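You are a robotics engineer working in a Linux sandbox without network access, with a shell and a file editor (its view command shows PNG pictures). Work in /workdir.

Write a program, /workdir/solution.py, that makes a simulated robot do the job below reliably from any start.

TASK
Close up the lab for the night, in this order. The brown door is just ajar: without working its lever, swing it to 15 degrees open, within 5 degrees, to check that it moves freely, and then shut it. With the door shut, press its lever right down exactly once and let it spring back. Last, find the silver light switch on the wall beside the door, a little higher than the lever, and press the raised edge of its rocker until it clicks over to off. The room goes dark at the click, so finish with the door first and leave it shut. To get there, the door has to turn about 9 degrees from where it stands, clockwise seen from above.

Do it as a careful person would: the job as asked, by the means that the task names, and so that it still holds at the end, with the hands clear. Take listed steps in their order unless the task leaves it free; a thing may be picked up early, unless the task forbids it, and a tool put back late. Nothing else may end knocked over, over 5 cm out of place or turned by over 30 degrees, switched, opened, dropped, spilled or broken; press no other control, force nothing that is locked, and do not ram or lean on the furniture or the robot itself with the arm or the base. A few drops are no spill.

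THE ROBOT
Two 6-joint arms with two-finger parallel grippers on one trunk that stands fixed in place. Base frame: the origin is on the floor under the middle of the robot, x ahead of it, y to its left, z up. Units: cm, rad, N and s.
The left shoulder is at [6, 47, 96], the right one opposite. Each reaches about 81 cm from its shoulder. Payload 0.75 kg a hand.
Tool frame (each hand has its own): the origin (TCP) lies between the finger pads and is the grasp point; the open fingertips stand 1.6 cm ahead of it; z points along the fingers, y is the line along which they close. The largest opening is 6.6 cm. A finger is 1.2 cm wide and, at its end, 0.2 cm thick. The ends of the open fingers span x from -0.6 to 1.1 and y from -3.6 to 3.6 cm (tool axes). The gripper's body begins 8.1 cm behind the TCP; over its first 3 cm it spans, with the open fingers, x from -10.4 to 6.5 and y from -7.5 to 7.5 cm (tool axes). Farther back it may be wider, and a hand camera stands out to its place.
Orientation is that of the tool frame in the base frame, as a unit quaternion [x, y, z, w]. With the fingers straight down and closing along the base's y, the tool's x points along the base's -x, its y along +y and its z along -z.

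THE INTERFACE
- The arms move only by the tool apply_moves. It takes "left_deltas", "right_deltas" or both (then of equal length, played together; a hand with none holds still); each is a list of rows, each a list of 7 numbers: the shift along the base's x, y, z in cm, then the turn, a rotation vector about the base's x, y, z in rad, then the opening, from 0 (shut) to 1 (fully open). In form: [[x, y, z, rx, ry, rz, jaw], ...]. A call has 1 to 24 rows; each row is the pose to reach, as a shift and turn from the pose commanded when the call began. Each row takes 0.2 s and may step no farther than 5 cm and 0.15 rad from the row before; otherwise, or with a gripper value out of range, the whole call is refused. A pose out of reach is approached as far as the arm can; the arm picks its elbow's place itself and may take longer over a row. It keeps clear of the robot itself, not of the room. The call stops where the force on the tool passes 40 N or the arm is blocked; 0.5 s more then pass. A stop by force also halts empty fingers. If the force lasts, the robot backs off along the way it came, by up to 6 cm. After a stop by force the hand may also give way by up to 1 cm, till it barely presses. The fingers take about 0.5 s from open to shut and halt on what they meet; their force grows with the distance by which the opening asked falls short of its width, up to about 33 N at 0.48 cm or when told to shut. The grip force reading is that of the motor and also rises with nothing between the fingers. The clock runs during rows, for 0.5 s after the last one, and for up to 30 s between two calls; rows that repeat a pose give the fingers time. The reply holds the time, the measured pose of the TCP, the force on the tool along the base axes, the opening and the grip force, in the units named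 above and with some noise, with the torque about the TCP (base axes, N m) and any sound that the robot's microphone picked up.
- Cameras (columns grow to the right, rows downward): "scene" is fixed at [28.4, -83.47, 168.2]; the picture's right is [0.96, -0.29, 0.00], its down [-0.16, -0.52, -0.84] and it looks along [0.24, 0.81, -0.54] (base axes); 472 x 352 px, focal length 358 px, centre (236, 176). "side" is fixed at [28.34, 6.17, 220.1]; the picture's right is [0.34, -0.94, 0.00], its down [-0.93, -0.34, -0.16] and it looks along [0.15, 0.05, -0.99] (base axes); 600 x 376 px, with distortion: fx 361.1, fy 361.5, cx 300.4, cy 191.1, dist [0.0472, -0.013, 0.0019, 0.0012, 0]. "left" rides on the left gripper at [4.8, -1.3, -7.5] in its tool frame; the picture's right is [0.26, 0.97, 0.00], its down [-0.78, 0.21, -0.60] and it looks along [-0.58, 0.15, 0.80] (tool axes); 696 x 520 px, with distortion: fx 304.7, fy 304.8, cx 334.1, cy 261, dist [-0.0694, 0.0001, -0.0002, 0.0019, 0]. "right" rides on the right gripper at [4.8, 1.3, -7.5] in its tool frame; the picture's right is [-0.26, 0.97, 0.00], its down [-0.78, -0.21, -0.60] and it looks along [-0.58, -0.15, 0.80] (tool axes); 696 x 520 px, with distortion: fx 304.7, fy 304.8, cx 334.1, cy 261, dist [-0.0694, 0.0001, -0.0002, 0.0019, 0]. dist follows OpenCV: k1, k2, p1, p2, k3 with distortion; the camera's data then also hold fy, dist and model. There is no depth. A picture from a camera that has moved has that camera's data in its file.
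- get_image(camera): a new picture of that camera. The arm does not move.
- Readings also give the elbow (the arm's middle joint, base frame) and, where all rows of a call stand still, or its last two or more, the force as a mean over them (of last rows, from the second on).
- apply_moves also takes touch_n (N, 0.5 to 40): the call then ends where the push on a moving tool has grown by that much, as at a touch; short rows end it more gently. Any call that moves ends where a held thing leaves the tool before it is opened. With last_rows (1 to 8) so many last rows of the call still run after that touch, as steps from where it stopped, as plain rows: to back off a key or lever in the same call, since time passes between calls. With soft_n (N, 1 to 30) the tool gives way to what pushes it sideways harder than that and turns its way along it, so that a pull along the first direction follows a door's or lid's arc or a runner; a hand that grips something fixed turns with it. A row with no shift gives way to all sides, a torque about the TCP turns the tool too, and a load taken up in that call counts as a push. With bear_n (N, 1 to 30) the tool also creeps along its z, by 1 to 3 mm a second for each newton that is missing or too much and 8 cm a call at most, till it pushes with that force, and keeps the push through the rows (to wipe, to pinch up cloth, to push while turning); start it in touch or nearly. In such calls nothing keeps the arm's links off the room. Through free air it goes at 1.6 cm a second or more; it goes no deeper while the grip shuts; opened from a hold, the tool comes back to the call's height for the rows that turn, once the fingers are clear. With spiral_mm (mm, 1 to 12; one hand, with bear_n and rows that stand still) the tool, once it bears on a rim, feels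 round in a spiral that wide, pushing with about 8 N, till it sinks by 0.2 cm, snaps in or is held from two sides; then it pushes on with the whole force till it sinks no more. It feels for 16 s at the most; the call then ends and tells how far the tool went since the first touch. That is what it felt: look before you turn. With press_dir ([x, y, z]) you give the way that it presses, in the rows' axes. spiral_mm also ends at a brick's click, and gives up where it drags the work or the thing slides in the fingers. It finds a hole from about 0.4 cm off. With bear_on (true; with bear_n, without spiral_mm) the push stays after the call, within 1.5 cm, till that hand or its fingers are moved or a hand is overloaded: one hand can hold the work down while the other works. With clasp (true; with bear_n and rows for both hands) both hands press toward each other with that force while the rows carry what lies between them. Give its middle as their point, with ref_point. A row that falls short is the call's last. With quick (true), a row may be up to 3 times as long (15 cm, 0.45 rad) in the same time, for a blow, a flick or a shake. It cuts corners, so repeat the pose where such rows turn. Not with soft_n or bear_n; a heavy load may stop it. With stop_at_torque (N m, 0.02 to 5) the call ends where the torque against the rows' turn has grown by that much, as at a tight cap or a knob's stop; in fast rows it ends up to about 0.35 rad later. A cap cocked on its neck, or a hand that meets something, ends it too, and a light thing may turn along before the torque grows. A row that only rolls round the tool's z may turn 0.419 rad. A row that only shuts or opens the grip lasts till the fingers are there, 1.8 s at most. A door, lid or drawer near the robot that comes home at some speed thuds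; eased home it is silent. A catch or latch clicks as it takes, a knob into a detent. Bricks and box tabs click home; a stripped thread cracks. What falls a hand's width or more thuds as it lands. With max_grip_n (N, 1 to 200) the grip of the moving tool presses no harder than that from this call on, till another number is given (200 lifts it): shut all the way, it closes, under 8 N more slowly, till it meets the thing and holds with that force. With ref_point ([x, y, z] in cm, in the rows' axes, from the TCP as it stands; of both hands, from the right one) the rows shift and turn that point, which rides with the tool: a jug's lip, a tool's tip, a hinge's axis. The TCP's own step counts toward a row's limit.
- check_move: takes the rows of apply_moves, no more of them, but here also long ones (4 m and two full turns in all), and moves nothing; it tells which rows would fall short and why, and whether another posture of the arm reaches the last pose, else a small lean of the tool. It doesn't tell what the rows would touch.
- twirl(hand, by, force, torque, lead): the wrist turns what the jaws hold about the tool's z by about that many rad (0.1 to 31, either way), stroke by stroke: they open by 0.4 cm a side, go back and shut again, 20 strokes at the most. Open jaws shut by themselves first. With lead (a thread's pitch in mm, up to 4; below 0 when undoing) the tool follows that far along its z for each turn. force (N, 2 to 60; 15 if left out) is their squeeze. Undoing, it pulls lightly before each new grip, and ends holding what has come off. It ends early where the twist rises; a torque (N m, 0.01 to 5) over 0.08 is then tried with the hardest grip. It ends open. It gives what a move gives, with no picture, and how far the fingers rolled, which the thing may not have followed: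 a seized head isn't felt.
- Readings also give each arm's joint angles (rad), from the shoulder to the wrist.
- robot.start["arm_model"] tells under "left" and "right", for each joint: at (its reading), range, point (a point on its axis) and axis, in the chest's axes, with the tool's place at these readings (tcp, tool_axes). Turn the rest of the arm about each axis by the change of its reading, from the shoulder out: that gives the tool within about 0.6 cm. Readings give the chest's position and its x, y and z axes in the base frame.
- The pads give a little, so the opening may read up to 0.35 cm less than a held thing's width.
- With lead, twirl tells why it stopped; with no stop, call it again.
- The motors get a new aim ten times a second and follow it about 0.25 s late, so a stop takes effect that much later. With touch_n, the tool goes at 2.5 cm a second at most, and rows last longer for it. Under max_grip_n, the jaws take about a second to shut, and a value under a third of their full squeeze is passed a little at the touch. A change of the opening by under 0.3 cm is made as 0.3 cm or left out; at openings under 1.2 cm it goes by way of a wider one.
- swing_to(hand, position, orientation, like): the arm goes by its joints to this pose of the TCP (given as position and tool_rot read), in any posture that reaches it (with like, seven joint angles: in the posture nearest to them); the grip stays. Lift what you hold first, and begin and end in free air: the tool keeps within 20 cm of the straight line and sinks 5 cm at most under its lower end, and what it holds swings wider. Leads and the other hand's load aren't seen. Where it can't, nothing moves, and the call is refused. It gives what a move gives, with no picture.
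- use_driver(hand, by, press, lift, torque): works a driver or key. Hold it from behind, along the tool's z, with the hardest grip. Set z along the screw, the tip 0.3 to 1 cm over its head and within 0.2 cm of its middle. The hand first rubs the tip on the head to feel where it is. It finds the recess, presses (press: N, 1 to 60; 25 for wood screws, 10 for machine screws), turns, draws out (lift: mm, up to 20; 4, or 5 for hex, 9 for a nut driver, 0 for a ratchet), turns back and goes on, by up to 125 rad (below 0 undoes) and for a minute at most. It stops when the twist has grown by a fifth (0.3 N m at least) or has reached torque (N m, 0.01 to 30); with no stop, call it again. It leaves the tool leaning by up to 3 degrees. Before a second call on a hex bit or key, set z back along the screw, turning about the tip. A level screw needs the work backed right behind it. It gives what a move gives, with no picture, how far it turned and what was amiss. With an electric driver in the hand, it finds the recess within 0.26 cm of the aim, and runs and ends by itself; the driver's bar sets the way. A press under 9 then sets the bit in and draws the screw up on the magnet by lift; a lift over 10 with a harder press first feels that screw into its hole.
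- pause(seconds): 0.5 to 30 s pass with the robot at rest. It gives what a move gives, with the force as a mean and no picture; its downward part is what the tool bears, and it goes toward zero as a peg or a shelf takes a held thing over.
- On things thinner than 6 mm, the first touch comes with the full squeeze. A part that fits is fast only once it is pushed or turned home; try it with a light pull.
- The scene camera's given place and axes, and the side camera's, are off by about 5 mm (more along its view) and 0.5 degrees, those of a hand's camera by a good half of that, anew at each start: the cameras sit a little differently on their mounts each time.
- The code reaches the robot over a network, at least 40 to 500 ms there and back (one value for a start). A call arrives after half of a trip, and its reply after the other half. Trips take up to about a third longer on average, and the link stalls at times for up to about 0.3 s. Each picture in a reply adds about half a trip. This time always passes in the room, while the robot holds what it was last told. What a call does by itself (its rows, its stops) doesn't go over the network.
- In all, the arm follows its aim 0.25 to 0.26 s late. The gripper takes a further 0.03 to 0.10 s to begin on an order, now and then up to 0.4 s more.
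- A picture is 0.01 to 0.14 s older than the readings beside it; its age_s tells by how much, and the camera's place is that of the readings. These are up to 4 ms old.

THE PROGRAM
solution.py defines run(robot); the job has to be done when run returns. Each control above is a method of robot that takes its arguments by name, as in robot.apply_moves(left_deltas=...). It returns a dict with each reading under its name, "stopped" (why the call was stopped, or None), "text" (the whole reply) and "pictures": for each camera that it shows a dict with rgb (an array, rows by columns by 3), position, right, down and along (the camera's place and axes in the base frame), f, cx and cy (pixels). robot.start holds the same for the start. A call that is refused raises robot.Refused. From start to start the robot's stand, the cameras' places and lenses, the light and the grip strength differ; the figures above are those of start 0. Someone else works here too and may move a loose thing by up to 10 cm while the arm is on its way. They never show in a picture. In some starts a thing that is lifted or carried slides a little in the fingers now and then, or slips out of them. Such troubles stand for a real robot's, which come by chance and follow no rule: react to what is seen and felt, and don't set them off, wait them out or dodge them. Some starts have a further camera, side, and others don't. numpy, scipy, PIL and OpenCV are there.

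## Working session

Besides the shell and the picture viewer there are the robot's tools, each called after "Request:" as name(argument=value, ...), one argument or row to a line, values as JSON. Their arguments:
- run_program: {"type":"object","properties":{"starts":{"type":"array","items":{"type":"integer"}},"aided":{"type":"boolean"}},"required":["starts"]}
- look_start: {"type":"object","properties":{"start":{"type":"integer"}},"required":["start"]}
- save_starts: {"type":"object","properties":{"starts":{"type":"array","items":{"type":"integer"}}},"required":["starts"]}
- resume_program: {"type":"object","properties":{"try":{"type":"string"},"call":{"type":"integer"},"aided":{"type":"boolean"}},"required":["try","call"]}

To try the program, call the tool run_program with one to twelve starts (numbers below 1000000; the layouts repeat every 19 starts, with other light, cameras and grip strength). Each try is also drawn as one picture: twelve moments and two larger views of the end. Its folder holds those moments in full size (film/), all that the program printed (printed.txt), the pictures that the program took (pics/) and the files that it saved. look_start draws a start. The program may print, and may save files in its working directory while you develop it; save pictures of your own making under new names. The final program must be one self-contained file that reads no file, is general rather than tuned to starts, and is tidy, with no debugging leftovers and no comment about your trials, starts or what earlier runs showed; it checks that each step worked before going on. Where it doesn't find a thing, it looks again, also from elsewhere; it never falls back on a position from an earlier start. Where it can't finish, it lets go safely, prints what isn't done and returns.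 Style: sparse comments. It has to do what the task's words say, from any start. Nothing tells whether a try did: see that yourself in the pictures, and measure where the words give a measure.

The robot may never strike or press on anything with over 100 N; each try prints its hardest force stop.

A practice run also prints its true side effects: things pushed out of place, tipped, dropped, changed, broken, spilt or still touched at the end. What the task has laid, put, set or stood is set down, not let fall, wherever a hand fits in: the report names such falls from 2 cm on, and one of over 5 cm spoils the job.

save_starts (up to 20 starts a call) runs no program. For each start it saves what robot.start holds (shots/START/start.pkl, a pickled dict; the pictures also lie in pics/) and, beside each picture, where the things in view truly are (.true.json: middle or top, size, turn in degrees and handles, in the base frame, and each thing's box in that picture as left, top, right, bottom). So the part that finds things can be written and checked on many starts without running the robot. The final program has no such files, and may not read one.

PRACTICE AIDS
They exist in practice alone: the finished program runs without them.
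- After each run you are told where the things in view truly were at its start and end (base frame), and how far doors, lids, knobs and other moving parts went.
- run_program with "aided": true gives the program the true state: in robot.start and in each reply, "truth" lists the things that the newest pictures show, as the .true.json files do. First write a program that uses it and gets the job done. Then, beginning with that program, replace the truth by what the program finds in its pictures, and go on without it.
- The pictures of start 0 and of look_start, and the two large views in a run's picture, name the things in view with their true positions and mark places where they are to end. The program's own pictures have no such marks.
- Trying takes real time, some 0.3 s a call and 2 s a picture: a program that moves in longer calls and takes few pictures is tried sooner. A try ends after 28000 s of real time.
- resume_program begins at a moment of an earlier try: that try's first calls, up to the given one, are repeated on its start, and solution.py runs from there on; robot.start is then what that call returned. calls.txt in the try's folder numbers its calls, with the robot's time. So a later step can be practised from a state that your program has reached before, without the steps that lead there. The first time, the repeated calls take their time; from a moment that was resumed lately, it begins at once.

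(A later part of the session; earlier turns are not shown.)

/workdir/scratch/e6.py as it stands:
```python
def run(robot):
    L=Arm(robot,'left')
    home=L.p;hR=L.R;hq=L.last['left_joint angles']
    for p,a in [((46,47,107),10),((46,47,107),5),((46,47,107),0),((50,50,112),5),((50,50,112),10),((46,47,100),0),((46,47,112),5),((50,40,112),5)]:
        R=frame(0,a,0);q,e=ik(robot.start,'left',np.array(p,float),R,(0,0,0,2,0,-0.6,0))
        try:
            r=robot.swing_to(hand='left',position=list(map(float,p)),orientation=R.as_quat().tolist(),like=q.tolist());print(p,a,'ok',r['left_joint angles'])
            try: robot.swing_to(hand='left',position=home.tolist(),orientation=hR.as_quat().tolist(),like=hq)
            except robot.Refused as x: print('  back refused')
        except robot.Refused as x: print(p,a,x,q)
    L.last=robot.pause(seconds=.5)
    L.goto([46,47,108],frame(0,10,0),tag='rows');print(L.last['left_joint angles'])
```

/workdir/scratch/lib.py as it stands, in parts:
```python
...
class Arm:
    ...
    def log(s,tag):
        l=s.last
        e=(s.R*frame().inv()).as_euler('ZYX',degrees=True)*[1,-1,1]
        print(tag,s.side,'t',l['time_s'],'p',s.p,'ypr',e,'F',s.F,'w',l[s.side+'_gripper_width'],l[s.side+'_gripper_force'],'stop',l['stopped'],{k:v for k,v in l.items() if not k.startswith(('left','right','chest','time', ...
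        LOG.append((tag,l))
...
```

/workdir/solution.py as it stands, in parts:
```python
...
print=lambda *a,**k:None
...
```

View /workdir/scratch/c.png

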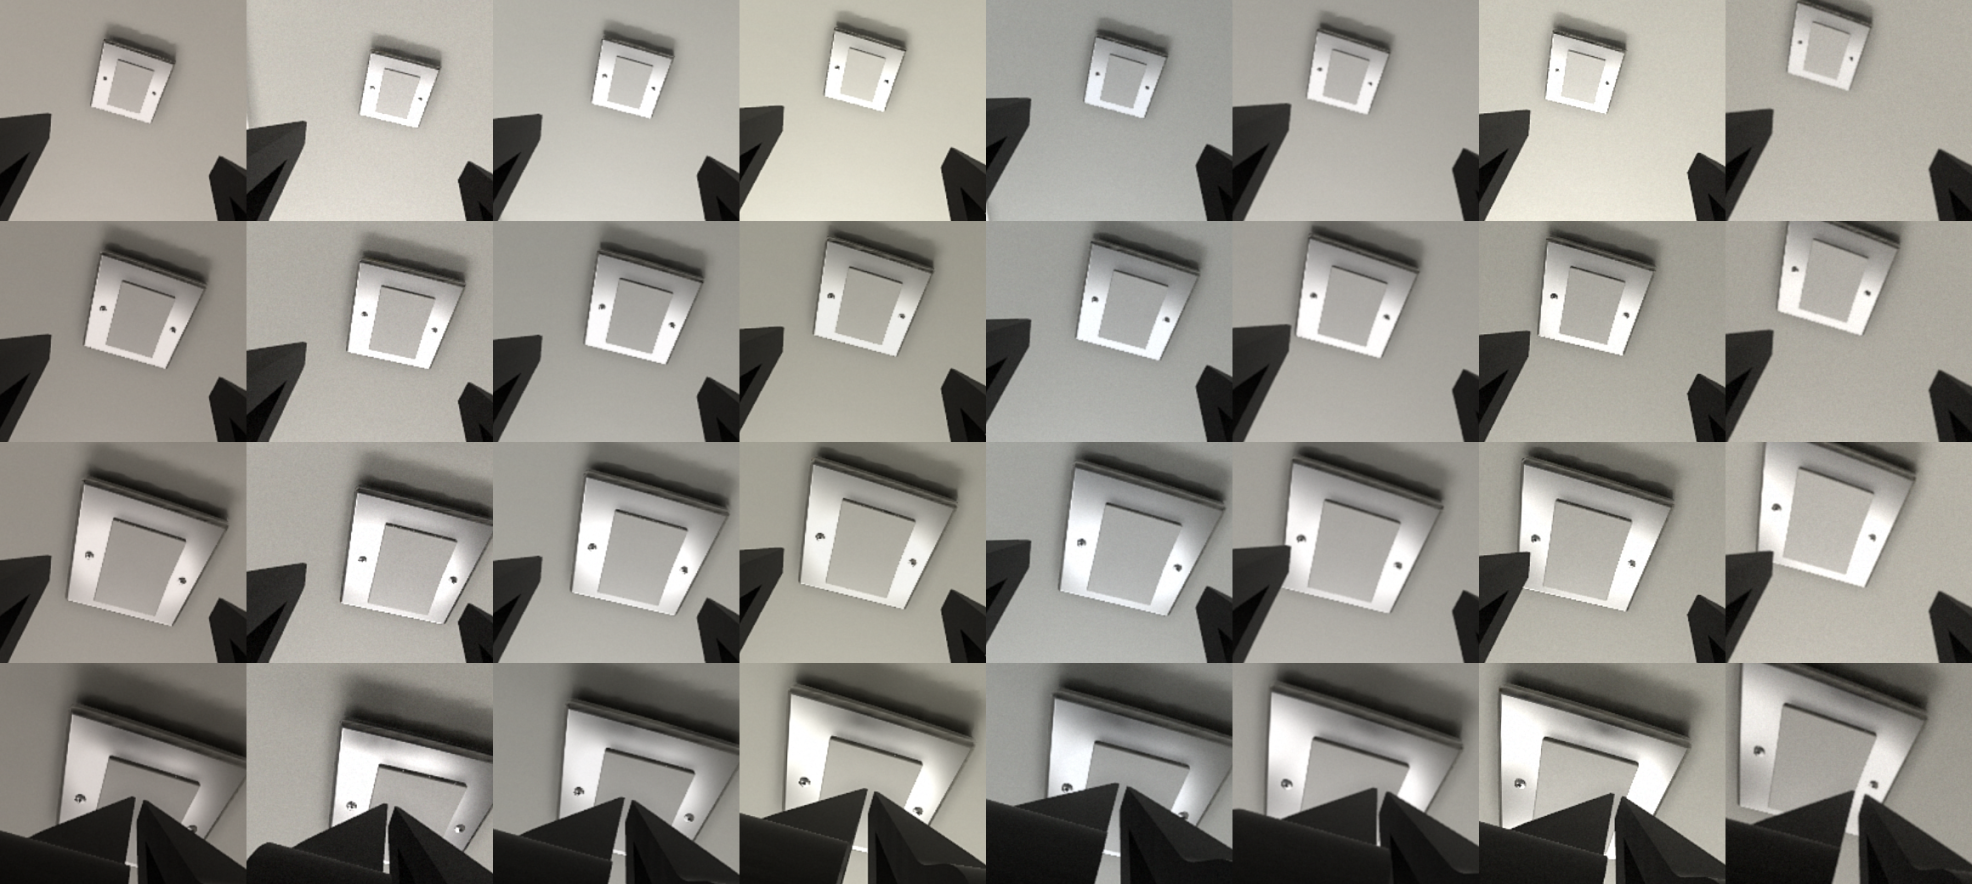

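```bash
cd /workdir; mkdir -p src; cat > src/a_head.py <<'E'
"""Close up the lab: try the door, shut it, press its lever once, switch the light off."""
import cv2
import numpy as np
from scipy.ndimage import map_coordinates, uniform_filter
from scipy.optimize import least_squares
from scipy.spatial.transform import Rotation as Rot

# The job, in degrees.
OPEN_ANGLE, OPENING_TURN = 15.0, 9.0
AJAR = OPEN_ANGLE - OPENING_TURN

# The fittings, in cm. Their axes: x into the door or wall, y to the left, z up; the origin
# is where the lever's spindle leaves the backplate, or the middle of the switch plate's face.
PLATE_HALF_WIDTH, PLATE_BOTTOM, PLATE_TOP = 2.0, -9.4, 5.45
BAR = np.array([[-5.95, 2.5, 0.05], [-5.95, 6.5, 0.1], [-5.2, 11.2, -0.75]])
BAR_RADIUS = 0.8
LATCH_STROKE = 1.4  # degrees of the door, from meeting the strike to shut
LEVER_STROKE = 40.0
SWITCH_HALF, ROCKER_HALF_WIDTH, ROCKER_HALF_HEIGHT, ROCKER_PROUD = 4.2, 2.15, 2.7, 0.45

# The hand, in cm.
FULL_OPENING, FINGERTIP = 6.6, 1.6
X, Y, Z = np.eye(3)


class Trouble(Exception):
    """A step could not be done."""


def about(axis, degrees):
    return Rot.from_rotvec(np.radians(degrees) * axis)


def facing(pitch=0.0, roll=0.0):
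    """Tool orientation with the fingers along x, tipped up by pitch and rolled about them."""
    return about(Y, -pitch) * about(X, roll) * Rot.from_matrix([[0, 0, 1], [0, 1, 0], [-1, 0, 0]])


E
cat > src/b_vision.py <<'E'
class View:
    """A picture with its camera."""

    def __init__(self, picture):
        self.log = np.log(cv2.GaussianBlur(np.float32(picture["rgb"]), (0, 0), 0.8) + 8)
        self.grey = self.log.mean(axis=2)
        self.brown = self.log @ np.float32([1, -1.4, 0.4])
        self.place = np.array(picture["position"], float)
        self.axes = np.array([picture[k] for k in ("right", "down", "along")], float)
        self.focal = np.array([picture["f"], picture.get("fy", picture["f"])], float)
        self.centre = np.array([picture["cx"], picture["cy"]], float)
        self.dist = np.array(picture.get("dist", np.zeros(5)), float)

    def project(self, points):
        c = (points - self.place) @ self.axes.T
        depth = np.maximum(c[..., 2], 1e-3)
        x, y = c[..., 0] / depth, c[..., 1] / depth
        r2 = np.minimum(x * x + y * y, 3.0)
        k1, k2, p1, p2, k3 = self.dist
        gain = 1 + r2 * (k1 + r2 * (k2 + r2 * k3)) + 2 * (p1 * y + p2 * x) * (r2 < 3.0)
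        return np.stack([x * gain + p2 * r2, y * gain + p1 * r2], -1) * self.focal + self.centre

    def rays(self, pixels):
        flat = np.float64((pixels - self.centre) / self.focal).reshape(-1, 1, 2)
        xy = cv2.undistortPoints(flat, np.eye(3), self.dist)[:, 0]
        return np.c_[xy, np.ones(len(xy))] @ self.axes

    @staticmethod
    def sample(image, pixels):
        return map_coordinates(image, [pixels[..., 1], pixels[..., 0]], order=1, cval=np.nan)


def edge(a, b, across, count):
    """Rows of (point, direction along, direction across) on a straight edge."""
    a, b = np.array(a, float), np.array(b, float)
    points = a + np.linspace(0, 1, count)[:, None] * (b - a)
    along = (b - a) / np.linalg.norm(b - a)
    return np.stack([points, np.tile(along, (count, 1)), np.tile(across, (count, 1))], 1)


def rectangle(half_width, low, high, count, depth=(0.0, 0.0), margin=0.4):
    """The edges of an upright rectangle; depth is the x of its lower and upper end."""
    sides = [edge([depth[0], s * half_width, low + margin],
                  [depth[1], s * half_width, high - margin], s * Y, count[0]) for s in (-1, 1)]
    ends = [edge([x, margin - half_width, z], [x, half_width - margin, z], s * Z, count[1])
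            for s, x, z in ((-1, depth[0], low), (1, depth[1], high))]
    return sides + ends


def spot_lever(view):
    """Where the lever's spindle seems to be: a grey plate and bar with brown all round."""
    w, low, high = PLATE_HALF_WIDTH, PLATE_BOTTOM, PLATE_TOP
    heights = np.linspace(low + 1, high - 1, 7)
    grey = [[[0, y, z] for y in (-w / 2, w / 2) for z in heights],
            [BAR[0] + t * (BAR[1] - BAR[0]) for t in (0.2, 0.6, 1.0)]]
    wood = [[[0, s * (w + 1.2), z] for z in heights if abs(z) > 2] for s in (-1, 1)]
    wood += [[[0, y, z] for y in (-1, 0, 1)] for z in (low - 1.2, high + 1.2)]
    wood += [[BAR[1] + [0, y, s * 2.2] for y in (0, 2) for s in (-1, 1)]]
    brown = cv2.GaussianBlur(view.brown, (0, 0), 1.2)
    hollow = cv2.morphologyEx(brown, cv2.MORPH_BLACKHAT, np.ones((101, 101), np.uint8))
    pixels = 3.0 * np.argwhere(hollow[::3, ::3] > 0.07)[:, ::-1]
    if not len(pixels):
        return None
    yaw = about(Z, -AJAR)
    depths = 8 * 1.04 ** np.arange(85)
    places = (view.place + view.rays(pixels)[:, None] * depths[:, None]).reshape(-1, 3)
    places -= yaw.apply([0, 0, (low + high) / 2])
    places = places[np.all((places > [45, -95, 65]) & (places < [95, 20, 140]), axis=1)]
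    if not len(places):
        return None

    def level(part):
        pixels = view.project(places[:, None] + yaw.apply(part))
        return view.sample(brown, pixels).mean(axis=1)

    plate, bar = map(level, grey)
    around = np.array([level(part) for part in wood])
    score = (around.min(axis=0) + around.mean(axis=0)) / 2 - 0.75 * plate - 0.25 * bar
    best = np.argmax(np.nan_to_num(score, nan=-1.0))
    return places[best] if score[best] > 0.09 else None


def spot_switch(view, corner, yaw, width, height):
    """Where a square plate seems to be on a bare stretch of wall, given by its lower right corner."""
    cell = 0.25
    z, y = np.mgrid[0:height:cell, 0:width:cell]
    wall = corner + y[..., None] * about(Z, yaw).apply(Y) + z[..., None] * Z
    grey = view.sample(view.grey, view.project(wall))
    unseen = np.isnan(grey)
    dz, dy = (np.nan_to_num(np.tanh(np.abs(g) / 0.03)) for g in np.gradient(grey))

    def box(image, tall, wide, up=0.0, left=0.0):
        mean = uniform_filter(image, (round(tall / cell) | 1, round(wide / cell) | 1))
        return np.roll(mean, (-round(up / cell), -round(left / cell)), (0, 1))

    sides = np.array([box(dy, 7, 1.5, left=s * SWITCH_HALF) for s in (-1, 1)]
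                     + [box(dz, 1.5, 7, up=s * SWITCH_HALF) for s in (-1, 1)])
    busy = np.maximum(dy, dz)
    ring = (box(busy, 19, 19) * 19 ** 2 - box(busy, 14, 14) * 14 ** 2) / (19 ** 2 - 14 ** 2)
    score = (sides.min(axis=0) + sides.mean(axis=0)) / 2 - 1.5 * ring
    score[uniform_filter(np.float32(unseen), round(9 / cell), mode="constant", cval=1) > 0.01] = -1
    best = np.unravel_index(np.argmax(score), score.shape)
    return wall[best] if score[best] > 0.15 else None


class Tracker:
    """Fits a thing's edges in hand pictures, together with the error of the hand's readings.

    state: origin (0:3), yaw (3), the hand's lasting tilt (4:7), one measure of the thing (7);
    then, anew for each picture, the hand's further tilt (8:11) and shift (11:14), and the rest.
    """
    searches = ()

    def __init__(self, origin, yaw, spread, measure, rest):
        self.state = np.r_[origin, yaw, np.zeros(3), measure[0], np.zeros(6 + len(rest))]
        self.passing = np.r_[[0.6] * 3, [0.25] * 3, rest]
        self.cov = np.diag(np.r_[spread, 4.0, [4.0] * 3, measure[1], self.passing] ** 2)

    def pose(self, state):
        return state[:3], about(Z, state[3])

    @staticmethod
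    def tilt(state):
        return Rot.from_rotvec(np.radians(state[4:7] + state[8:11]))

    def seeming(self, state, points, tcp):
        """Where the thing's points seem to lie, going by the readings."""
        origin, axes = self.pose(state)
        shifted = origin + axes.apply(points) - state[11:14]
        return tcp + self.tilt(state).apply(shifted - tcp, inverse=True)

    def target(self, point, tool, state=None):
        """The readings at which the hand is at this point and orientation of the thing."""
        state = self.state if state is None else state
        origin, axes = self.pose(state)
        return origin + axes.apply(point) - state[11:14], self.tilt(state).inv() * axes * tool

    def local(self, tcp):
        origin, axes = self.pose(self.state)
        return axes.apply(tcp + self.state[11:14] - origin, inverse=True)

    def update(self, view, tcp, seen_at, rest):
        """Takes in a picture that shows the origin about at seen_at; tells if the edges fit."""
        prior = np.r_[self.state[:8], np.zeros(6), rest]
        cov = np.diag(np.r_[np.zeros(8), self.passing] ** 2)
        cov[:8, :8] = self.cov[:8, :8]
        firmness = np.linalg.inv(cov)
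        state = prior.copy()
        state[11:14] = self.tilt(state).apply(self.seeming(state, np.zeros(3), tcp) - seen_at)

        def pixels(s, shift=(0.0, 0.0)):
            rows = np.concatenate(self.edges(s))
            points = rows[:, 0] + shift[0] * rows[:, 1] + shift[1] * rows[:, 2]
            return view.project(self.seeming(s, points, tcp))

        for reach in self.searches:
            at = pixels(state)
            along = pixels(state, (0.1, 0)) - at
            normal = along[:, ::-1] * [1, -1] / (np.linalg.norm(along, axis=1)[:, None] + 1e-9)
            normal *= np.sign(np.sum(normal * (pixels(state, (0, 0.1)) - at), axis=1))[:, None]
            steps = np.arange(-reach, reach + 0.1, 0.5)
            line = at[:, None] + steps[:, None] * normal[:, None]
            contrast = np.nan_to_num(self.contrast(view, line, normal[:, None]))
            found = at + steps[contrast.argmax(axis=1)][:, None] * normal
            clear = contrast.max(axis=1) > 1

            def misses(s):
                return np.sum((pixels(s) - found) * normal, axis=1)

            for _ in range(3):
                miss = misses(state)
                slope = np.array([misses(state + d) - miss for d in 0.01 * np.eye(len(state))]).T / 0.01
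                weight = clear / (1 + (miss / max(1.2, reach / 3)) ** 2) / 1.5 ** 2
                information = firmness + slope.T @ (weight[:, None] * slope)
                state = state - np.linalg.solve(
                    information, slope.T @ (weight * miss) + firmness @ (state - prior))
        fits = clear & (np.abs(misses(state)) < 2)
        parts = np.split(fits, np.cumsum([len(e) for e in self.edges(state)])[:-1])
        if fits.mean() < 0.6 or min(part.mean() for part in parts[:4]) < 0.25:
            return False
        self.state, self.cov = state, np.linalg.inv(information)
        return True


class Door(Tracker):
    """Its measure is the way from spindle to hinge; the rest is turn, lever angle, bar radius."""
    searches = (30, 20, 10, 5, 3)

    def __init__(self, spindle):
        super().__init__(spindle, -AJAR, [5, 5, 5], (75, 12), [0.01, 15, 0.1])

    radius = property(lambda self: self.state[7])
    turn = property(lambda self: self.state[14])
    lever = property(lambda self: self.state[15])

    def pose(self, state):
        axes = about(Z, state[3] - state[14])
        hinge = state[:3] + about(Z, state[3]).apply(state[7] * Y)
        return hinge - axes.apply(state[7] * Y), axes

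    def turned(self, turn):
        return np.r_[self.state[:14], turn, self.state[15:]]

    def edges(self, state):
        parts = rectangle(PLATE_HALF_WIDTH, PLATE_BOTTOM, PLATE_TOP, (24, 8))
        parts[1] = parts[1][np.abs(parts[1][:, 0, 2]) > 1.8]
        lever = about(X, -state[15]).as_matrix()
        for a, b in zip(BAR, BAR[1:]):
            for s in (-1, 1):
                rim = s * state[16] * Z
                parts.append(edge(a + rim, b + rim, s * Z, 6) @ lever.T)
        return parts + [edge([0.3, state[7], -22], [0.3, state[7], 22], -Y, 16)]

    @staticmethod
    def contrast(view, pixels, normal):
        outside, inside = (view.sample(view.brown, pixels + s * normal) for s in (1.5, -1.5))
        return (outside - inside) / 0.035

    def see(self, view, tcp, turn):
        seen_at = spot_lever(view)
        if seen_at is None or not self.update(view, tcp, seen_at, [turn, 0, BAR_RADIUS - 0.1]):
            return False
        self.passing[6] = 4.0  # the first picture defines turn 0
        return True


class Switch(Tracker):
    """Its measure is how much farther the rocker's lower end stands out than its middle."""
    searches = (8, 6, 4, 3)

    def __init__(self, middle, yaw):
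        super().__init__(middle, yaw, [2, 4, 4], (0, 0.4), [])

    lean = property(lambda self: self.state[7])

    def edges(self, state):
        depth = (-ROCKER_PROUD - state[7], -ROCKER_PROUD + state[7])
        return (rectangle(SWITCH_HALF, -SWITCH_HALF, SWITCH_HALF, (14, 14))
                + rectangle(ROCKER_HALF_WIDTH, -ROCKER_HALF_HEIGHT, ROCKER_HALF_HEIGHT,
                            (8, 8), depth, 0.1))

    @staticmethod
    def contrast(view, pixels, normal):
        a, b = (np.exp(view.sample(view.grey, pixels + s * normal)) for s in (1, -1))
        return np.abs(a - b) / (0.025 * np.exp(np.median(view.grey)))

    def see(self, view, tcp):
        middle = self.seeming(self.state, np.zeros(3), tcp)
        corner = middle - about(Z, self.state[3]).apply([0, 18, 18])
        seen_at = spot_switch(view, corner, self.state[3], 36, 36)
        return seen_at is not None and self.update(view, tcp, seen_at, [])


E
cat > scratch/t4.py <<'E'
import pickle,time,json,sys
exec(open('src/a_head.py').read());exec(open('src/b_vision.py').read())
np.set_printoptions(precision=2,suppress=True,linewidth=200)
for s in range(19):
    d=pickle.load(open(f'shots/{s}/start.pkl','rb'))
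    T={t['name']:t for t in json.load(open(f'shots/{s}/pics/000_scene.true.json'))['things']}
    P=np.array(T['door lever']['pivot']);S=np.array(T['light switch rocker']['pivot'])
    o=[];t=time.time()
    for c in('right','scene','side','left'):
        r=spot_lever(View(d['pictures'][c]));o.append(None if r is None else (r-P).round(1).tolist())
    for c in('scene','side'):
        r=spot_switch(View(d['pictures'][c]),np.array([74.5,P[1]-50,P[2]-5]),0,190,60);o.append(None if r is None else (r-S).round(1).tolist())
    print(s,*o,round(time.time()-t,1))
E
python3 scratch/t4.py
```

```text
0 [0.7, -1.7, -1.5] None None None [1.0, 0.6, -0.0] [1.0, 0.1, -2.0] 0.7
1 [-2.7, -0.4, 0.0] [-3.5, -2.1, 6.2] None None [1.0, -1.7, 1.7] [1.0, 0.6, -1.0] 0.5
2 [0.1, 0.5, 0.9] [-1.6, 0.2, 3.0] None None [1.0, 0.1, -0.0] [1.0, 0.1, 0.7] 0.6
3 [-5.0, -1.2, 2.7] None None None [1.0, -0.2, 0.2] [1.0, 0.1, -0.5] 1.1
4 [-4.7, 1.4, 2.2] [-0.5, 0.2, -0.4] [-22.6, -31.0, -3.1] None [1.0, 1.8, -1.3] [1.0, -0.4, -1.0] 1.0
5 [-0.5, 0.9, -1.6] [-19.2, -5.7, 16.2] None None [1.0, 1.1, -1.0] [1.0, -0.7, -2.0] 0.7
6 [-1.2, 0.9, 1.0] None None None [1.0, 5.1, -5.3] [1.0, 0.3, 0.2] 0.6
7 [-2.2, 3.1, 1.8] [-4.8, -2.8, 5.1] None None [1.0, -1.4, 0.2] [1.0, -0.4, -1.0] 1.3
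8 [-0.8, -0.0, 0.5] [0.3, 0.5, 0.1] None None [1.0, -1.7, 1.5] [1.0, -0.7, -1.5] 1.0
9 [-14.8, -36.2, 6.1] [-0.9, -0.6, 0.9] None None [1.0, -0.7, 0.2] [1.0, 0.1, -0.3] 0.8
10 [-14.3, -42.3, 4.7] None None None [1.0, 1.3, -1.5] [1.0, 0.3, -0.5] 1.0
11 [-1.1, 1.4, -0.2] [-4.6, -2.2, 8.3] None None [1.0, -2.2, 1.2] [1.0, -0.2, -1.3] 0.6
12 [-12.9, -41.5, 3.4] [-1.4, -0.1, 3.2] [-20.5, -14.2, 33.2] None [1.0, -0.2, 0.5] [1.0, -0.4, -2.0] 0.8
13 [-16.6, -38.0, 5.8] None None None [1.0, 1.1, 0.7] [1.0, -0.2, -0.8] 0.7
14 [-9.2, 1.7, 3.6] [-17.7, -14.8, 20.3] None None [1.0, 0.6, -2.8] [1.0, -0.9, 0.2] 1.2
15 [-4.1, -4.8, 1.0] None None None [1.0, -2.9, -0.0] [1.0, -0.7, 0.2] 0.9
16 [-1.1, -2.1, 0.5] [-8.4, 1.5, 13.1] None None [1.0, 0.6, -1.0] [1.0, 0.1, -1.0] 0.6
17 [-22.4, -42.2, -18.6] [0.1, -2.6, 2.0] [-19.9, -41.2, -14.1] None [1.0, -4.2, 1.5] [1.0, 0.1, -1.0] 0.6
18 [-22.3, -35.3, -10.4] [-2.2, 0.6, 3.0] None None [1.0, 2.1, 0.5] [1.0, -0.4, 0.7] 0.7
```

```bash
cd /workdir && ls -la . src scratch runs && cat src/a_head.py && cat src/b_vision.py
```

```text
.:
total 36
drwxr-xr-x  8 agent agent 4096 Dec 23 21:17 .
drwxr-xr-x 22 root  root  4096 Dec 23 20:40 ..
drwxr-xr-x  2 agent agent 4096 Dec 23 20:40 pics
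drwxr-xr-x 29 agent agent 4096 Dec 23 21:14 runs
drwxr-xr-x  2 agent agent 4096 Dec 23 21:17 scratch
drwxr-xr-x 21 agent agent 4096 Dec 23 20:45 shots
-rw-r--r--  1 agent agent 4013 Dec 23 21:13 solution.py
drwxr-xr-x  2 agent agent 4096 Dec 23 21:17 src
drwxr-xr-x  3 agent agent 4096 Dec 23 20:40 start0

runs:
total 116
drwxr-xr-x 29 agent agent 4096 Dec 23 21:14 .
drwxr-xr-x  8 agent agent 4096 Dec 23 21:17 ..
drwxr-xr-x  4 agent agent 4096 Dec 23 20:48 002_start0
drwxr-xr-x  4 agent agent 4096 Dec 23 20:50 003_start0
drwxr-xr-x  4 agent agent 4096 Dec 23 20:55 004_start0
drwxr-xr-x  3 agent agent 4096 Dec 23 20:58 005_start0
drwxr-xr-x  3 agent agent 4096 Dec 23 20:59 006_start0
drwxr-xr-x  3 agent agent 4096 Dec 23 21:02 007_start0
drwxr-xr-x  3 agent agent 4096 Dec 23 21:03 008_start0
drwxr-xr-x  3 agent agent 4096 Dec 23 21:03 009_start0
drwxr-xr-x  4 agent agent 4096 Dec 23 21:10 010_start1
drwxr-xr-x  4 agent agent 4096 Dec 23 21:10 010_start11
drwxr-xr-x  4 agent agent 4096 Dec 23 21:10 010_start13
drwxr-xr-x  4 agent agent 4096 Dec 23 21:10 010_start14
drwxr-xr-x  4 agent agent 4096 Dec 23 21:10 010_start15
drwxr-xr-x  4 agent agent 4096 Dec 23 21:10 010_start2
drwxr-xr-x  4 agent agent 4096 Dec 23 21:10 010_start3
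drwxr-xr-x  4 agent agent 4096 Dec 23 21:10 010_start5
drwxr-xr-x  4 agent agent 4096 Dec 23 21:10 010_start8
drwxr-xr-x  4 agent agent 4096 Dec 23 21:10 010_start9
drwxr-xr-x  4 agent agent 4096 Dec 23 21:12 011_start1
drwxr-xr-x  4 agent agent 4096 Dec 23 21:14 012_start1
drwxr-xr-x  4 agent agent 4096 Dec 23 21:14 012_start11
drwxr-xr-x  4 agent agent 4096 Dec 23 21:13 012_start13
drwxr-xr-x  4 agent agent 4096 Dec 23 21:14 012_start15
drwxr-xr-x  4 agent agent 4096 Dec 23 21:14 012_start3
drwxr-xr-x  4 agent agent 4096 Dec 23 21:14 012_start5
drwxr-xr-x  4 agent agent 4096 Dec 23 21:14 012_start8
drwxr-xr-x  4 agent agent 4096 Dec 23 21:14 012_start9

scratch:
total 19188
drwxr-xr-x 2 agent agent    4096 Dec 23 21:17 .
drwxr-xr-x 8 agent agent    4096 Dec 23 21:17 ..
-rw-r--r-- 1 agent agent    2932 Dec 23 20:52 ba.py
-rw-r--r-- 1 agent agent 2309053 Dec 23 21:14 c.png
-rw-r--r-- 1 agent agent 1008906 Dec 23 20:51 c2.png
-rw-r--r-- 1 agent agent     843 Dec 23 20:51 crop.py
-rw-r--r-- 1 agent agent     853 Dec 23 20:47 e1.py
-rw-r--r-- 1 agent agent     941 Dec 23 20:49 e2.py
-rw-r--r-- 1 agent agent    2009 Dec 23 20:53 e3.py
-rw-r--r-- 1 agent agent     178 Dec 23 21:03 e4.py
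-rw-r--r-- 1 agent agent     832 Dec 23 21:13 e5.py
-rw-r--r-- 1 agent agent     841 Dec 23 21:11 e6.py
-rw-r--r-- 1 agent agent    3156 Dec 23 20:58 lib.py
-rw-r--r-- 1 agent agent 2483245 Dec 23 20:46 m_left.png
-rw-r--r-- 1 agent agent 2869063 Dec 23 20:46 m_right.png
-rw-r--r-- 1 agent agent 2977126 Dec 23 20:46 m_scene.png
-rw-r--r-- 1 agent agent 2438049 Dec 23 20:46 m_side.png
-rw-r--r-- 1 agent agent     528 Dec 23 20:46 mont.py
-rw-r--r-- 1 agent agent 2499984 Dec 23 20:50 s1.png
-rw-r--r-- 1 agent agent 2974384 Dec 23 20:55 sheet.png
-rw-r--r-- 1 agent agent     603 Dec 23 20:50 sheet.py
-rw-r--r-- 1 agent agent     660 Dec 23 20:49 t1.py
-rw-r--r-- 1 agent agent    1102 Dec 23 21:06 t2.py
-rw-r--r-- 1 agent agent     386 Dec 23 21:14 t3.py
-rw-r--r-- 1 agent agent     798 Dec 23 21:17 t4.py

src:
total 24
drwxr-xr-x 2 agent agent  4096 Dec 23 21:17 .
drwxr-xr-x 8 agent agent  4096 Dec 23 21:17 ..
-rw-r--r-- 1 agent agent  1344 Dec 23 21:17 a_head.py
-rw-r--r-- 1 agent agent 11774 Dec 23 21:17 b_vision.py
"""Close up the lab: try the door, shut it, press its lever once, switch the light off."""
import cv2
import numpy as np
from scipy.ndimage import map_coordinates, uniform_filter
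from scipy.optimize import least_squares
from scipy.spatial.transform import Rotation as Rot

# The job, in degrees.
OPEN_ANGLE, OPENING_TURN = 15.0, 9.0
AJAR = OPEN_ANGLE - OPENING_TURN

# The fittings, in cm. Their axes: x into the door or wall, y to the left, z up; the origin
# is where the lever's spindle leaves the backplate, or the middle of the switch plate's face.
PLATE_HALF_WIDTH, PLATE_BOTTOM, PLATE_TOP = 2.0, -9.4, 5.45
BAR = np.array([[-5.95, 2.5, 0.05], [-5.95, 6.5, 0.1], [-5.2, 11.2, -0.75]])
BAR_RADIUS = 0.8
LATCH_STROKE = 1.4  # degrees of the door, from meeting the strike to shut
LEVER_STROKE = 40.0
SWITCH_HALF, ROCKER_HALF_WIDTH, ROCKER_HALF_HEIGHT, ROCKER_PROUD = 4.2, 2.15, 2.7, 0.45

# The hand, in cm.
FULL_OPENING, FINGERTIP = 6.6, 1.6
X, Y, Z = np.eye(3)


class Trouble(Exception):
    """A step could not be done."""


def about(axis, degrees):
    return Rot.from_rotvec(np.radians(degrees) * axis)


def facing(pitch=0.0, roll=0.0):
    """Tool orientation with the fingers along x, tipped up by pitch and rolled about them."""
    return about(Y, -pitch) * about(X, roll) * Rot.from_matrix([[0, 0, 1], [0, 1, 0], [-1, 0, 0]])


class View:
    """A picture with its camera."""

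    def __init__(self, picture):
        self.log = np.log(cv2.GaussianBlur(np.float32(picture["rgb"]), (0, 0), 0.8) + 8)
        self.grey = self.log.mean(axis=2)
        self.brown = self.log @ np.float32([1, -1.4, 0.4])
        self.place = np.array(picture["position"], float)
        self.axes = np.array([picture[k] for k in ("right", "down", "along")], float)
        self.focal = np.array([picture["f"], picture.get("fy", picture["f"])], float)
        self.centre = np.array([picture["cx"], picture["cy"]], float)
        self.dist = np.array(picture.get("dist", np.zeros(5)), float)

    def project(self, points):
        c = (points - self.place) @ self.axes.T
        depth = np.maximum(c[..., 2], 1e-3)
        x, y = c[..., 0] / depth, c[..., 1] / depth
        r2 = np.minimum(x * x + y * y, 3.0)
        k1, k2, p1, p2, k3 = self.dist
        gain = 1 + r2 * (k1 + r2 * (k2 + r2 * k3)) + 2 * (p1 * y + p2 * x) * (r2 < 3.0)
        return np.stack([x * gain + p2 * r2, y * gain + p1 * r2], -1) * self.focal + self.centre

    def rays(self, pixels):
        flat = np.float64((pixels - self.centre) / self.focal).reshape(-1, 1, 2)
        xy = cv2.undistortPoints(flat, np.eye(3), self.dist)[:, 0]
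        return np.c_[xy, np.ones(len(xy))] @ self.axes

    @staticmethod
    def sample(image, pixels):
        return map_coordinates(image, [pixels[..., 1], pixels[..., 0]], order=1, cval=np.nan)


def edge(a, b, across, count):
    """Rows of (point, direction along, direction across) on a straight edge."""
    a, b = np.array(a, float), np.array(b, float)
    points = a + np.linspace(0, 1, count)[:, None] * (b - a)
    along = (b - a) / np.linalg.norm(b - a)
    return np.stack([points, np.tile(along, (count, 1)), np.tile(across, (count, 1))], 1)


def rectangle(half_width, low, high, count, depth=(0.0, 0.0), margin=0.4):
    """The edges of an upright rectangle; depth is the x of its lower and upper end."""
    sides = [edge([depth[0], s * half_width, low + margin],
                  [depth[1], s * half_width, high - margin], s * Y, count[0]) for s in (-1, 1)]
    ends = [edge([x, margin - half_width, z], [x, half_width - margin, z], s * Z, count[1])
            for s, x, z in ((-1, depth[0], low), (1, depth[1], high))]
    return sides + ends


def spot_lever(view):
    """Where the lever's spindle seems to be: a grey plate and bar with brown all round."""
    w, low, high = PLATE_HALF_WIDTH, PLATE_BOTTOM, PLATE_TOP
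    heights = np.linspace(low + 1, high - 1, 7)
    grey = [[[0, y, z] for y in (-w / 2, w / 2) for z in heights],
            [BAR[0] + t * (BAR[1] - BAR[0]) for t in (0.2, 0.6, 1.0)]]
    wood = [[[0, s * (w + 1.2), z] for z in heights if abs(z) > 2] for s in (-1, 1)]
    wood += [[[0, y, z] for y in (-1, 0, 1)] for z in (low - 1.2, high + 1.2)]
    wood += [[BAR[1] + [0, y, s * 2.2] for y in (0, 2) for s in (-1, 1)]]
    brown = cv2.GaussianBlur(view.brown, (0, 0), 1.2)
    hollow = cv2.morphologyEx(brown, cv2.MORPH_BLACKHAT, np.ones((101, 101), np.uint8))
    pixels = 3.0 * np.argwhere(hollow[::3, ::3] > 0.07)[:, ::-1]
    if not len(pixels):
        return None
    yaw = about(Z, -AJAR)
    depths = 8 * 1.04 ** np.arange(85)
    places = (view.place + view.rays(pixels)[:, None] * depths[:, None]).reshape(-1, 3)
    places -= yaw.apply([0, 0, (low + high) / 2])
    places = places[np.all((places > [45, -95, 65]) & (places < [95, 20, 140]), axis=1)]
    if not len(places):
        return None

    def level(part):
        pixels = view.project(places[:, None] + yaw.apply(part))
        return view.sample(brown, pixels).mean(axis=1)

    plate, bar = map(level, grey)
    around = np.array([level(part) for part in wood])
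    score = (around.min(axis=0) + around.mean(axis=0)) / 2 - 0.75 * plate - 0.25 * bar
    best = np.argmax(np.nan_to_num(score, nan=-1.0))
    return places[best] if score[best] > 0.09 else None


def spot_switch(view, corner, yaw, width, height):
    """Where a square plate seems to be on a bare stretch of wall, given by its lower right corner."""
    cell = 0.25
    z, y = np.mgrid[0:height:cell, 0:width:cell]
    wall = corner + y[..., None] * about(Z, yaw).apply(Y) + z[..., None] * Z
    grey = view.sample(view.grey, view.project(wall))
    unseen = np.isnan(grey)
    dz, dy = (np.nan_to_num(np.tanh(np.abs(g) / 0.03)) for g in np.gradient(grey))

    def box(image, tall, wide, up=0.0, left=0.0):
        mean = uniform_filter(image, (round(tall / cell) | 1, round(wide / cell) | 1))
        return np.roll(mean, (-round(up / cell), -round(left / cell)), (0, 1))

    sides = np.array([box(dy, 7, 1.5, left=s * SWITCH_HALF) for s in (-1, 1)]
                     + [box(dz, 1.5, 7, up=s * SWITCH_HALF) for s in (-1, 1)])
    busy = np.maximum(dy, dz)
    ring = (box(busy, 19, 19) * 19 ** 2 - box(busy, 14, 14) * 14 ** 2) / (19 ** 2 - 14 ** 2)
    score = (sides.min(axis=0) + sides.mean(axis=0)) / 2 - 1.5 * ring
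    score[uniform_filter(np.float32(unseen), round(9 / cell), mode="constant", cval=1) > 0.01] = -1
    best = np.unravel_index(np.argmax(score), score.shape)
    return wall[best] if score[best] > 0.15 else None


class Tracker:
    """Fits a thing's edges in hand pictures, together with the error of the hand's readings.

    state: origin (0:3), yaw (3), the hand's lasting tilt (4:7), one measure of the thing (7);
    then, anew for each picture, the hand's further tilt (8:11) and shift (11:14), and the rest.
    """
    searches = ()

    def __init__(self, origin, yaw, spread, measure, rest):
        self.state = np.r_[origin, yaw, np.zeros(3), measure[0], np.zeros(6 + len(rest))]
        self.passing = np.r_[[0.6] * 3, [0.25] * 3, rest]
        self.cov = np.diag(np.r_[spread, 4.0, [4.0] * 3, measure[1], self.passing] ** 2)

    def pose(self, state):
        return state[:3], about(Z, state[3])

    @staticmethod
    def tilt(state):
        return Rot.from_rotvec(np.radians(state[4:7] + state[8:11]))

    def seeming(self, state, points, tcp):
        """Where the thing's points seem to lie, going by the readings."""
        origin, axes = self.pose(state)
        shifted = origin + axes.apply(points) - state[11:14]
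        return tcp + self.tilt(state).apply(shifted - tcp, inverse=True)

    def target(self, point, tool, state=None):
        """The readings at which the hand is at this point and orientation of the thing."""
        state = self.state if state is None else state
        origin, axes = self.pose(state)
        return origin + axes.apply(point) - state[11:14], self.tilt(state).inv() * axes * tool

    def local(self, tcp):
        origin, axes = self.pose(self.state)
        return axes.apply(tcp + self.state[11:14] - origin, inverse=True)

    def update(self, view, tcp, seen_at, rest):
        """Takes in a picture that shows the origin about at seen_at; tells if the edges fit."""
        prior = np.r_[self.state[:8], np.zeros(6), rest]
        cov = np.diag(np.r_[np.zeros(8), self.passing] ** 2)
        cov[:8, :8] = self.cov[:8, :8]
        firmness = np.linalg.inv(cov)
        state = prior.copy()
        state[11:14] = self.tilt(state).apply(self.seeming(state, np.zeros(3), tcp) - seen_at)

        def pixels(s, shift=(0.0, 0.0)):
            rows = np.concatenate(self.edges(s))
            points = rows[:, 0] + shift[0] * rows[:, 1] + shift[1] * rows[:, 2]
            return view.project(self.seeming(s, points, tcp))

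        for reach in self.searches:
            at = pixels(state)
            along = pixels(state, (0.1, 0)) - at
            normal = along[:, ::-1] * [1, -1] / (np.linalg.norm(along, axis=1)[:, None] + 1e-9)
            normal *= np.sign(np.sum(normal * (pixels(state, (0, 0.1)) - at), axis=1))[:, None]
            steps = np.arange(-reach, reach + 0.1, 0.5)
            line = at[:, None] + steps[:, None] * normal[:, None]
            contrast = np.nan_to_num(self.contrast(view, line, normal[:, None]))
            found = at + steps[contrast.argmax(axis=1)][:, None] * normal
            clear = contrast.max(axis=1) > 1

            def misses(s):
                return np.sum((pixels(s) - found) * normal, axis=1)

            for _ in range(3):
                miss = misses(state)
                slope = np.array([misses(state + d) - miss for d in 0.01 * np.eye(len(state))]).T / 0.01
                weight = clear / (1 + (miss / max(1.2, reach / 3)) ** 2) / 1.5 ** 2
                information = firmness + slope.T @ (weight[:, None] * slope)
                state = state - np.linalg.solve(
                    information, slope.T @ (weight * miss) + firmness @ (state - prior))
        fits = clear & (np.abs(misses(state)) < 2)
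        parts = np.split(fits, np.cumsum([len(e) for e in self.edges(state)])[:-1])
        if fits.mean() < 0.6 or min(part.mean() for part in parts[:4]) < 0.25:
            return False
        self.state, self.cov = state, np.linalg.inv(information)
        return True


class Door(Tracker):
    """Its measure is the way from spindle to hinge; the rest is turn, lever angle, bar radius."""
    searches = (30, 20, 10, 5, 3)

    def __init__(self, spindle):
        super().__init__(spindle, -AJAR, [5, 5, 5], (75, 12), [0.01, 15, 0.1])

    radius = property(lambda self: self.state[7])
    turn = property(lambda self: self.state[14])
    lever = property(lambda self: self.state[15])

    def pose(self, state):
        axes = about(Z, state[3] - state[14])
        hinge = state[:3] + about(Z, state[3]).apply(state[7] * Y)
        return hinge - axes.apply(state[7] * Y), axes

    def turned(self, turn):
        return np.r_[self.state[:14], turn, self.state[15:]]

    def edges(self, state):
        parts = rectangle(PLATE_HALF_WIDTH, PLATE_BOTTOM, PLATE_TOP, (24, 8))
        parts[1] = parts[1][np.abs(parts[1][:, 0, 2]) > 1.8]
        lever = about(X, -state[15]).as_matrix()
        for a, b in zip(BAR, BAR[1:]):
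            for s in (-1, 1):
                rim = s * state[16] * Z
                parts.append(edge(a + rim, b + rim, s * Z, 6) @ lever.T)
        return parts + [edge([0.3, state[7], -22], [0.3, state[7], 22], -Y, 16)]

    @staticmethod
    def contrast(view, pixels, normal):
        outside, inside = (view.sample(view.brown, pixels + s * normal) for s in (1.5, -1.5))
        return (outside - inside) / 0.035

    def see(self, view, tcp, turn):
        seen_at = spot_lever(view)
        if seen_at is None or not self.update(view, tcp, seen_at, [turn, 0, BAR_RADIUS - 0.1]):
            return False
        self.passing[6] = 4.0  # the first picture defines turn 0
        return True


class Switch(Tracker):
    """Its measure is how much farther the rocker's lower end stands out than its middle."""
    searches = (8, 6, 4, 3)

    def __init__(self, middle, yaw):
        super().__init__(middle, yaw, [2, 4, 4], (0, 0.4), [])

    lean = property(lambda self: self.state[7])

    def edges(self, state):
        depth = (-ROCKER_PROUD - state[7], -ROCKER_PROUD + state[7])
        return (rectangle(SWITCH_HALF, -SWITCH_HALF, SWITCH_HALF, (14, 14))
                + rectangle(ROCKER_HALF_WIDTH, -ROCKER_HALF_HEIGHT, ROCKER_HALF_HEIGHT,
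                            (8, 8), depth, 0.1))

    @staticmethod
    def contrast(view, pixels, normal):
        a, b = (np.exp(view.sample(view.grey, pixels + s * normal)) for s in (1, -1))
        return np.abs(a - b) / (0.025 * np.exp(np.median(view.grey)))

    def see(self, view, tcp):
        middle = self.seeming(self.state, np.zeros(3), tcp)
        corner = middle - about(Z, self.state[3]).apply([0, 18, 18])
        seen_at = spot_switch(view, corner, self.state[3], 36, 36)
        return seen_at is not None and self.update(view, tcp, seen_at, [])
```

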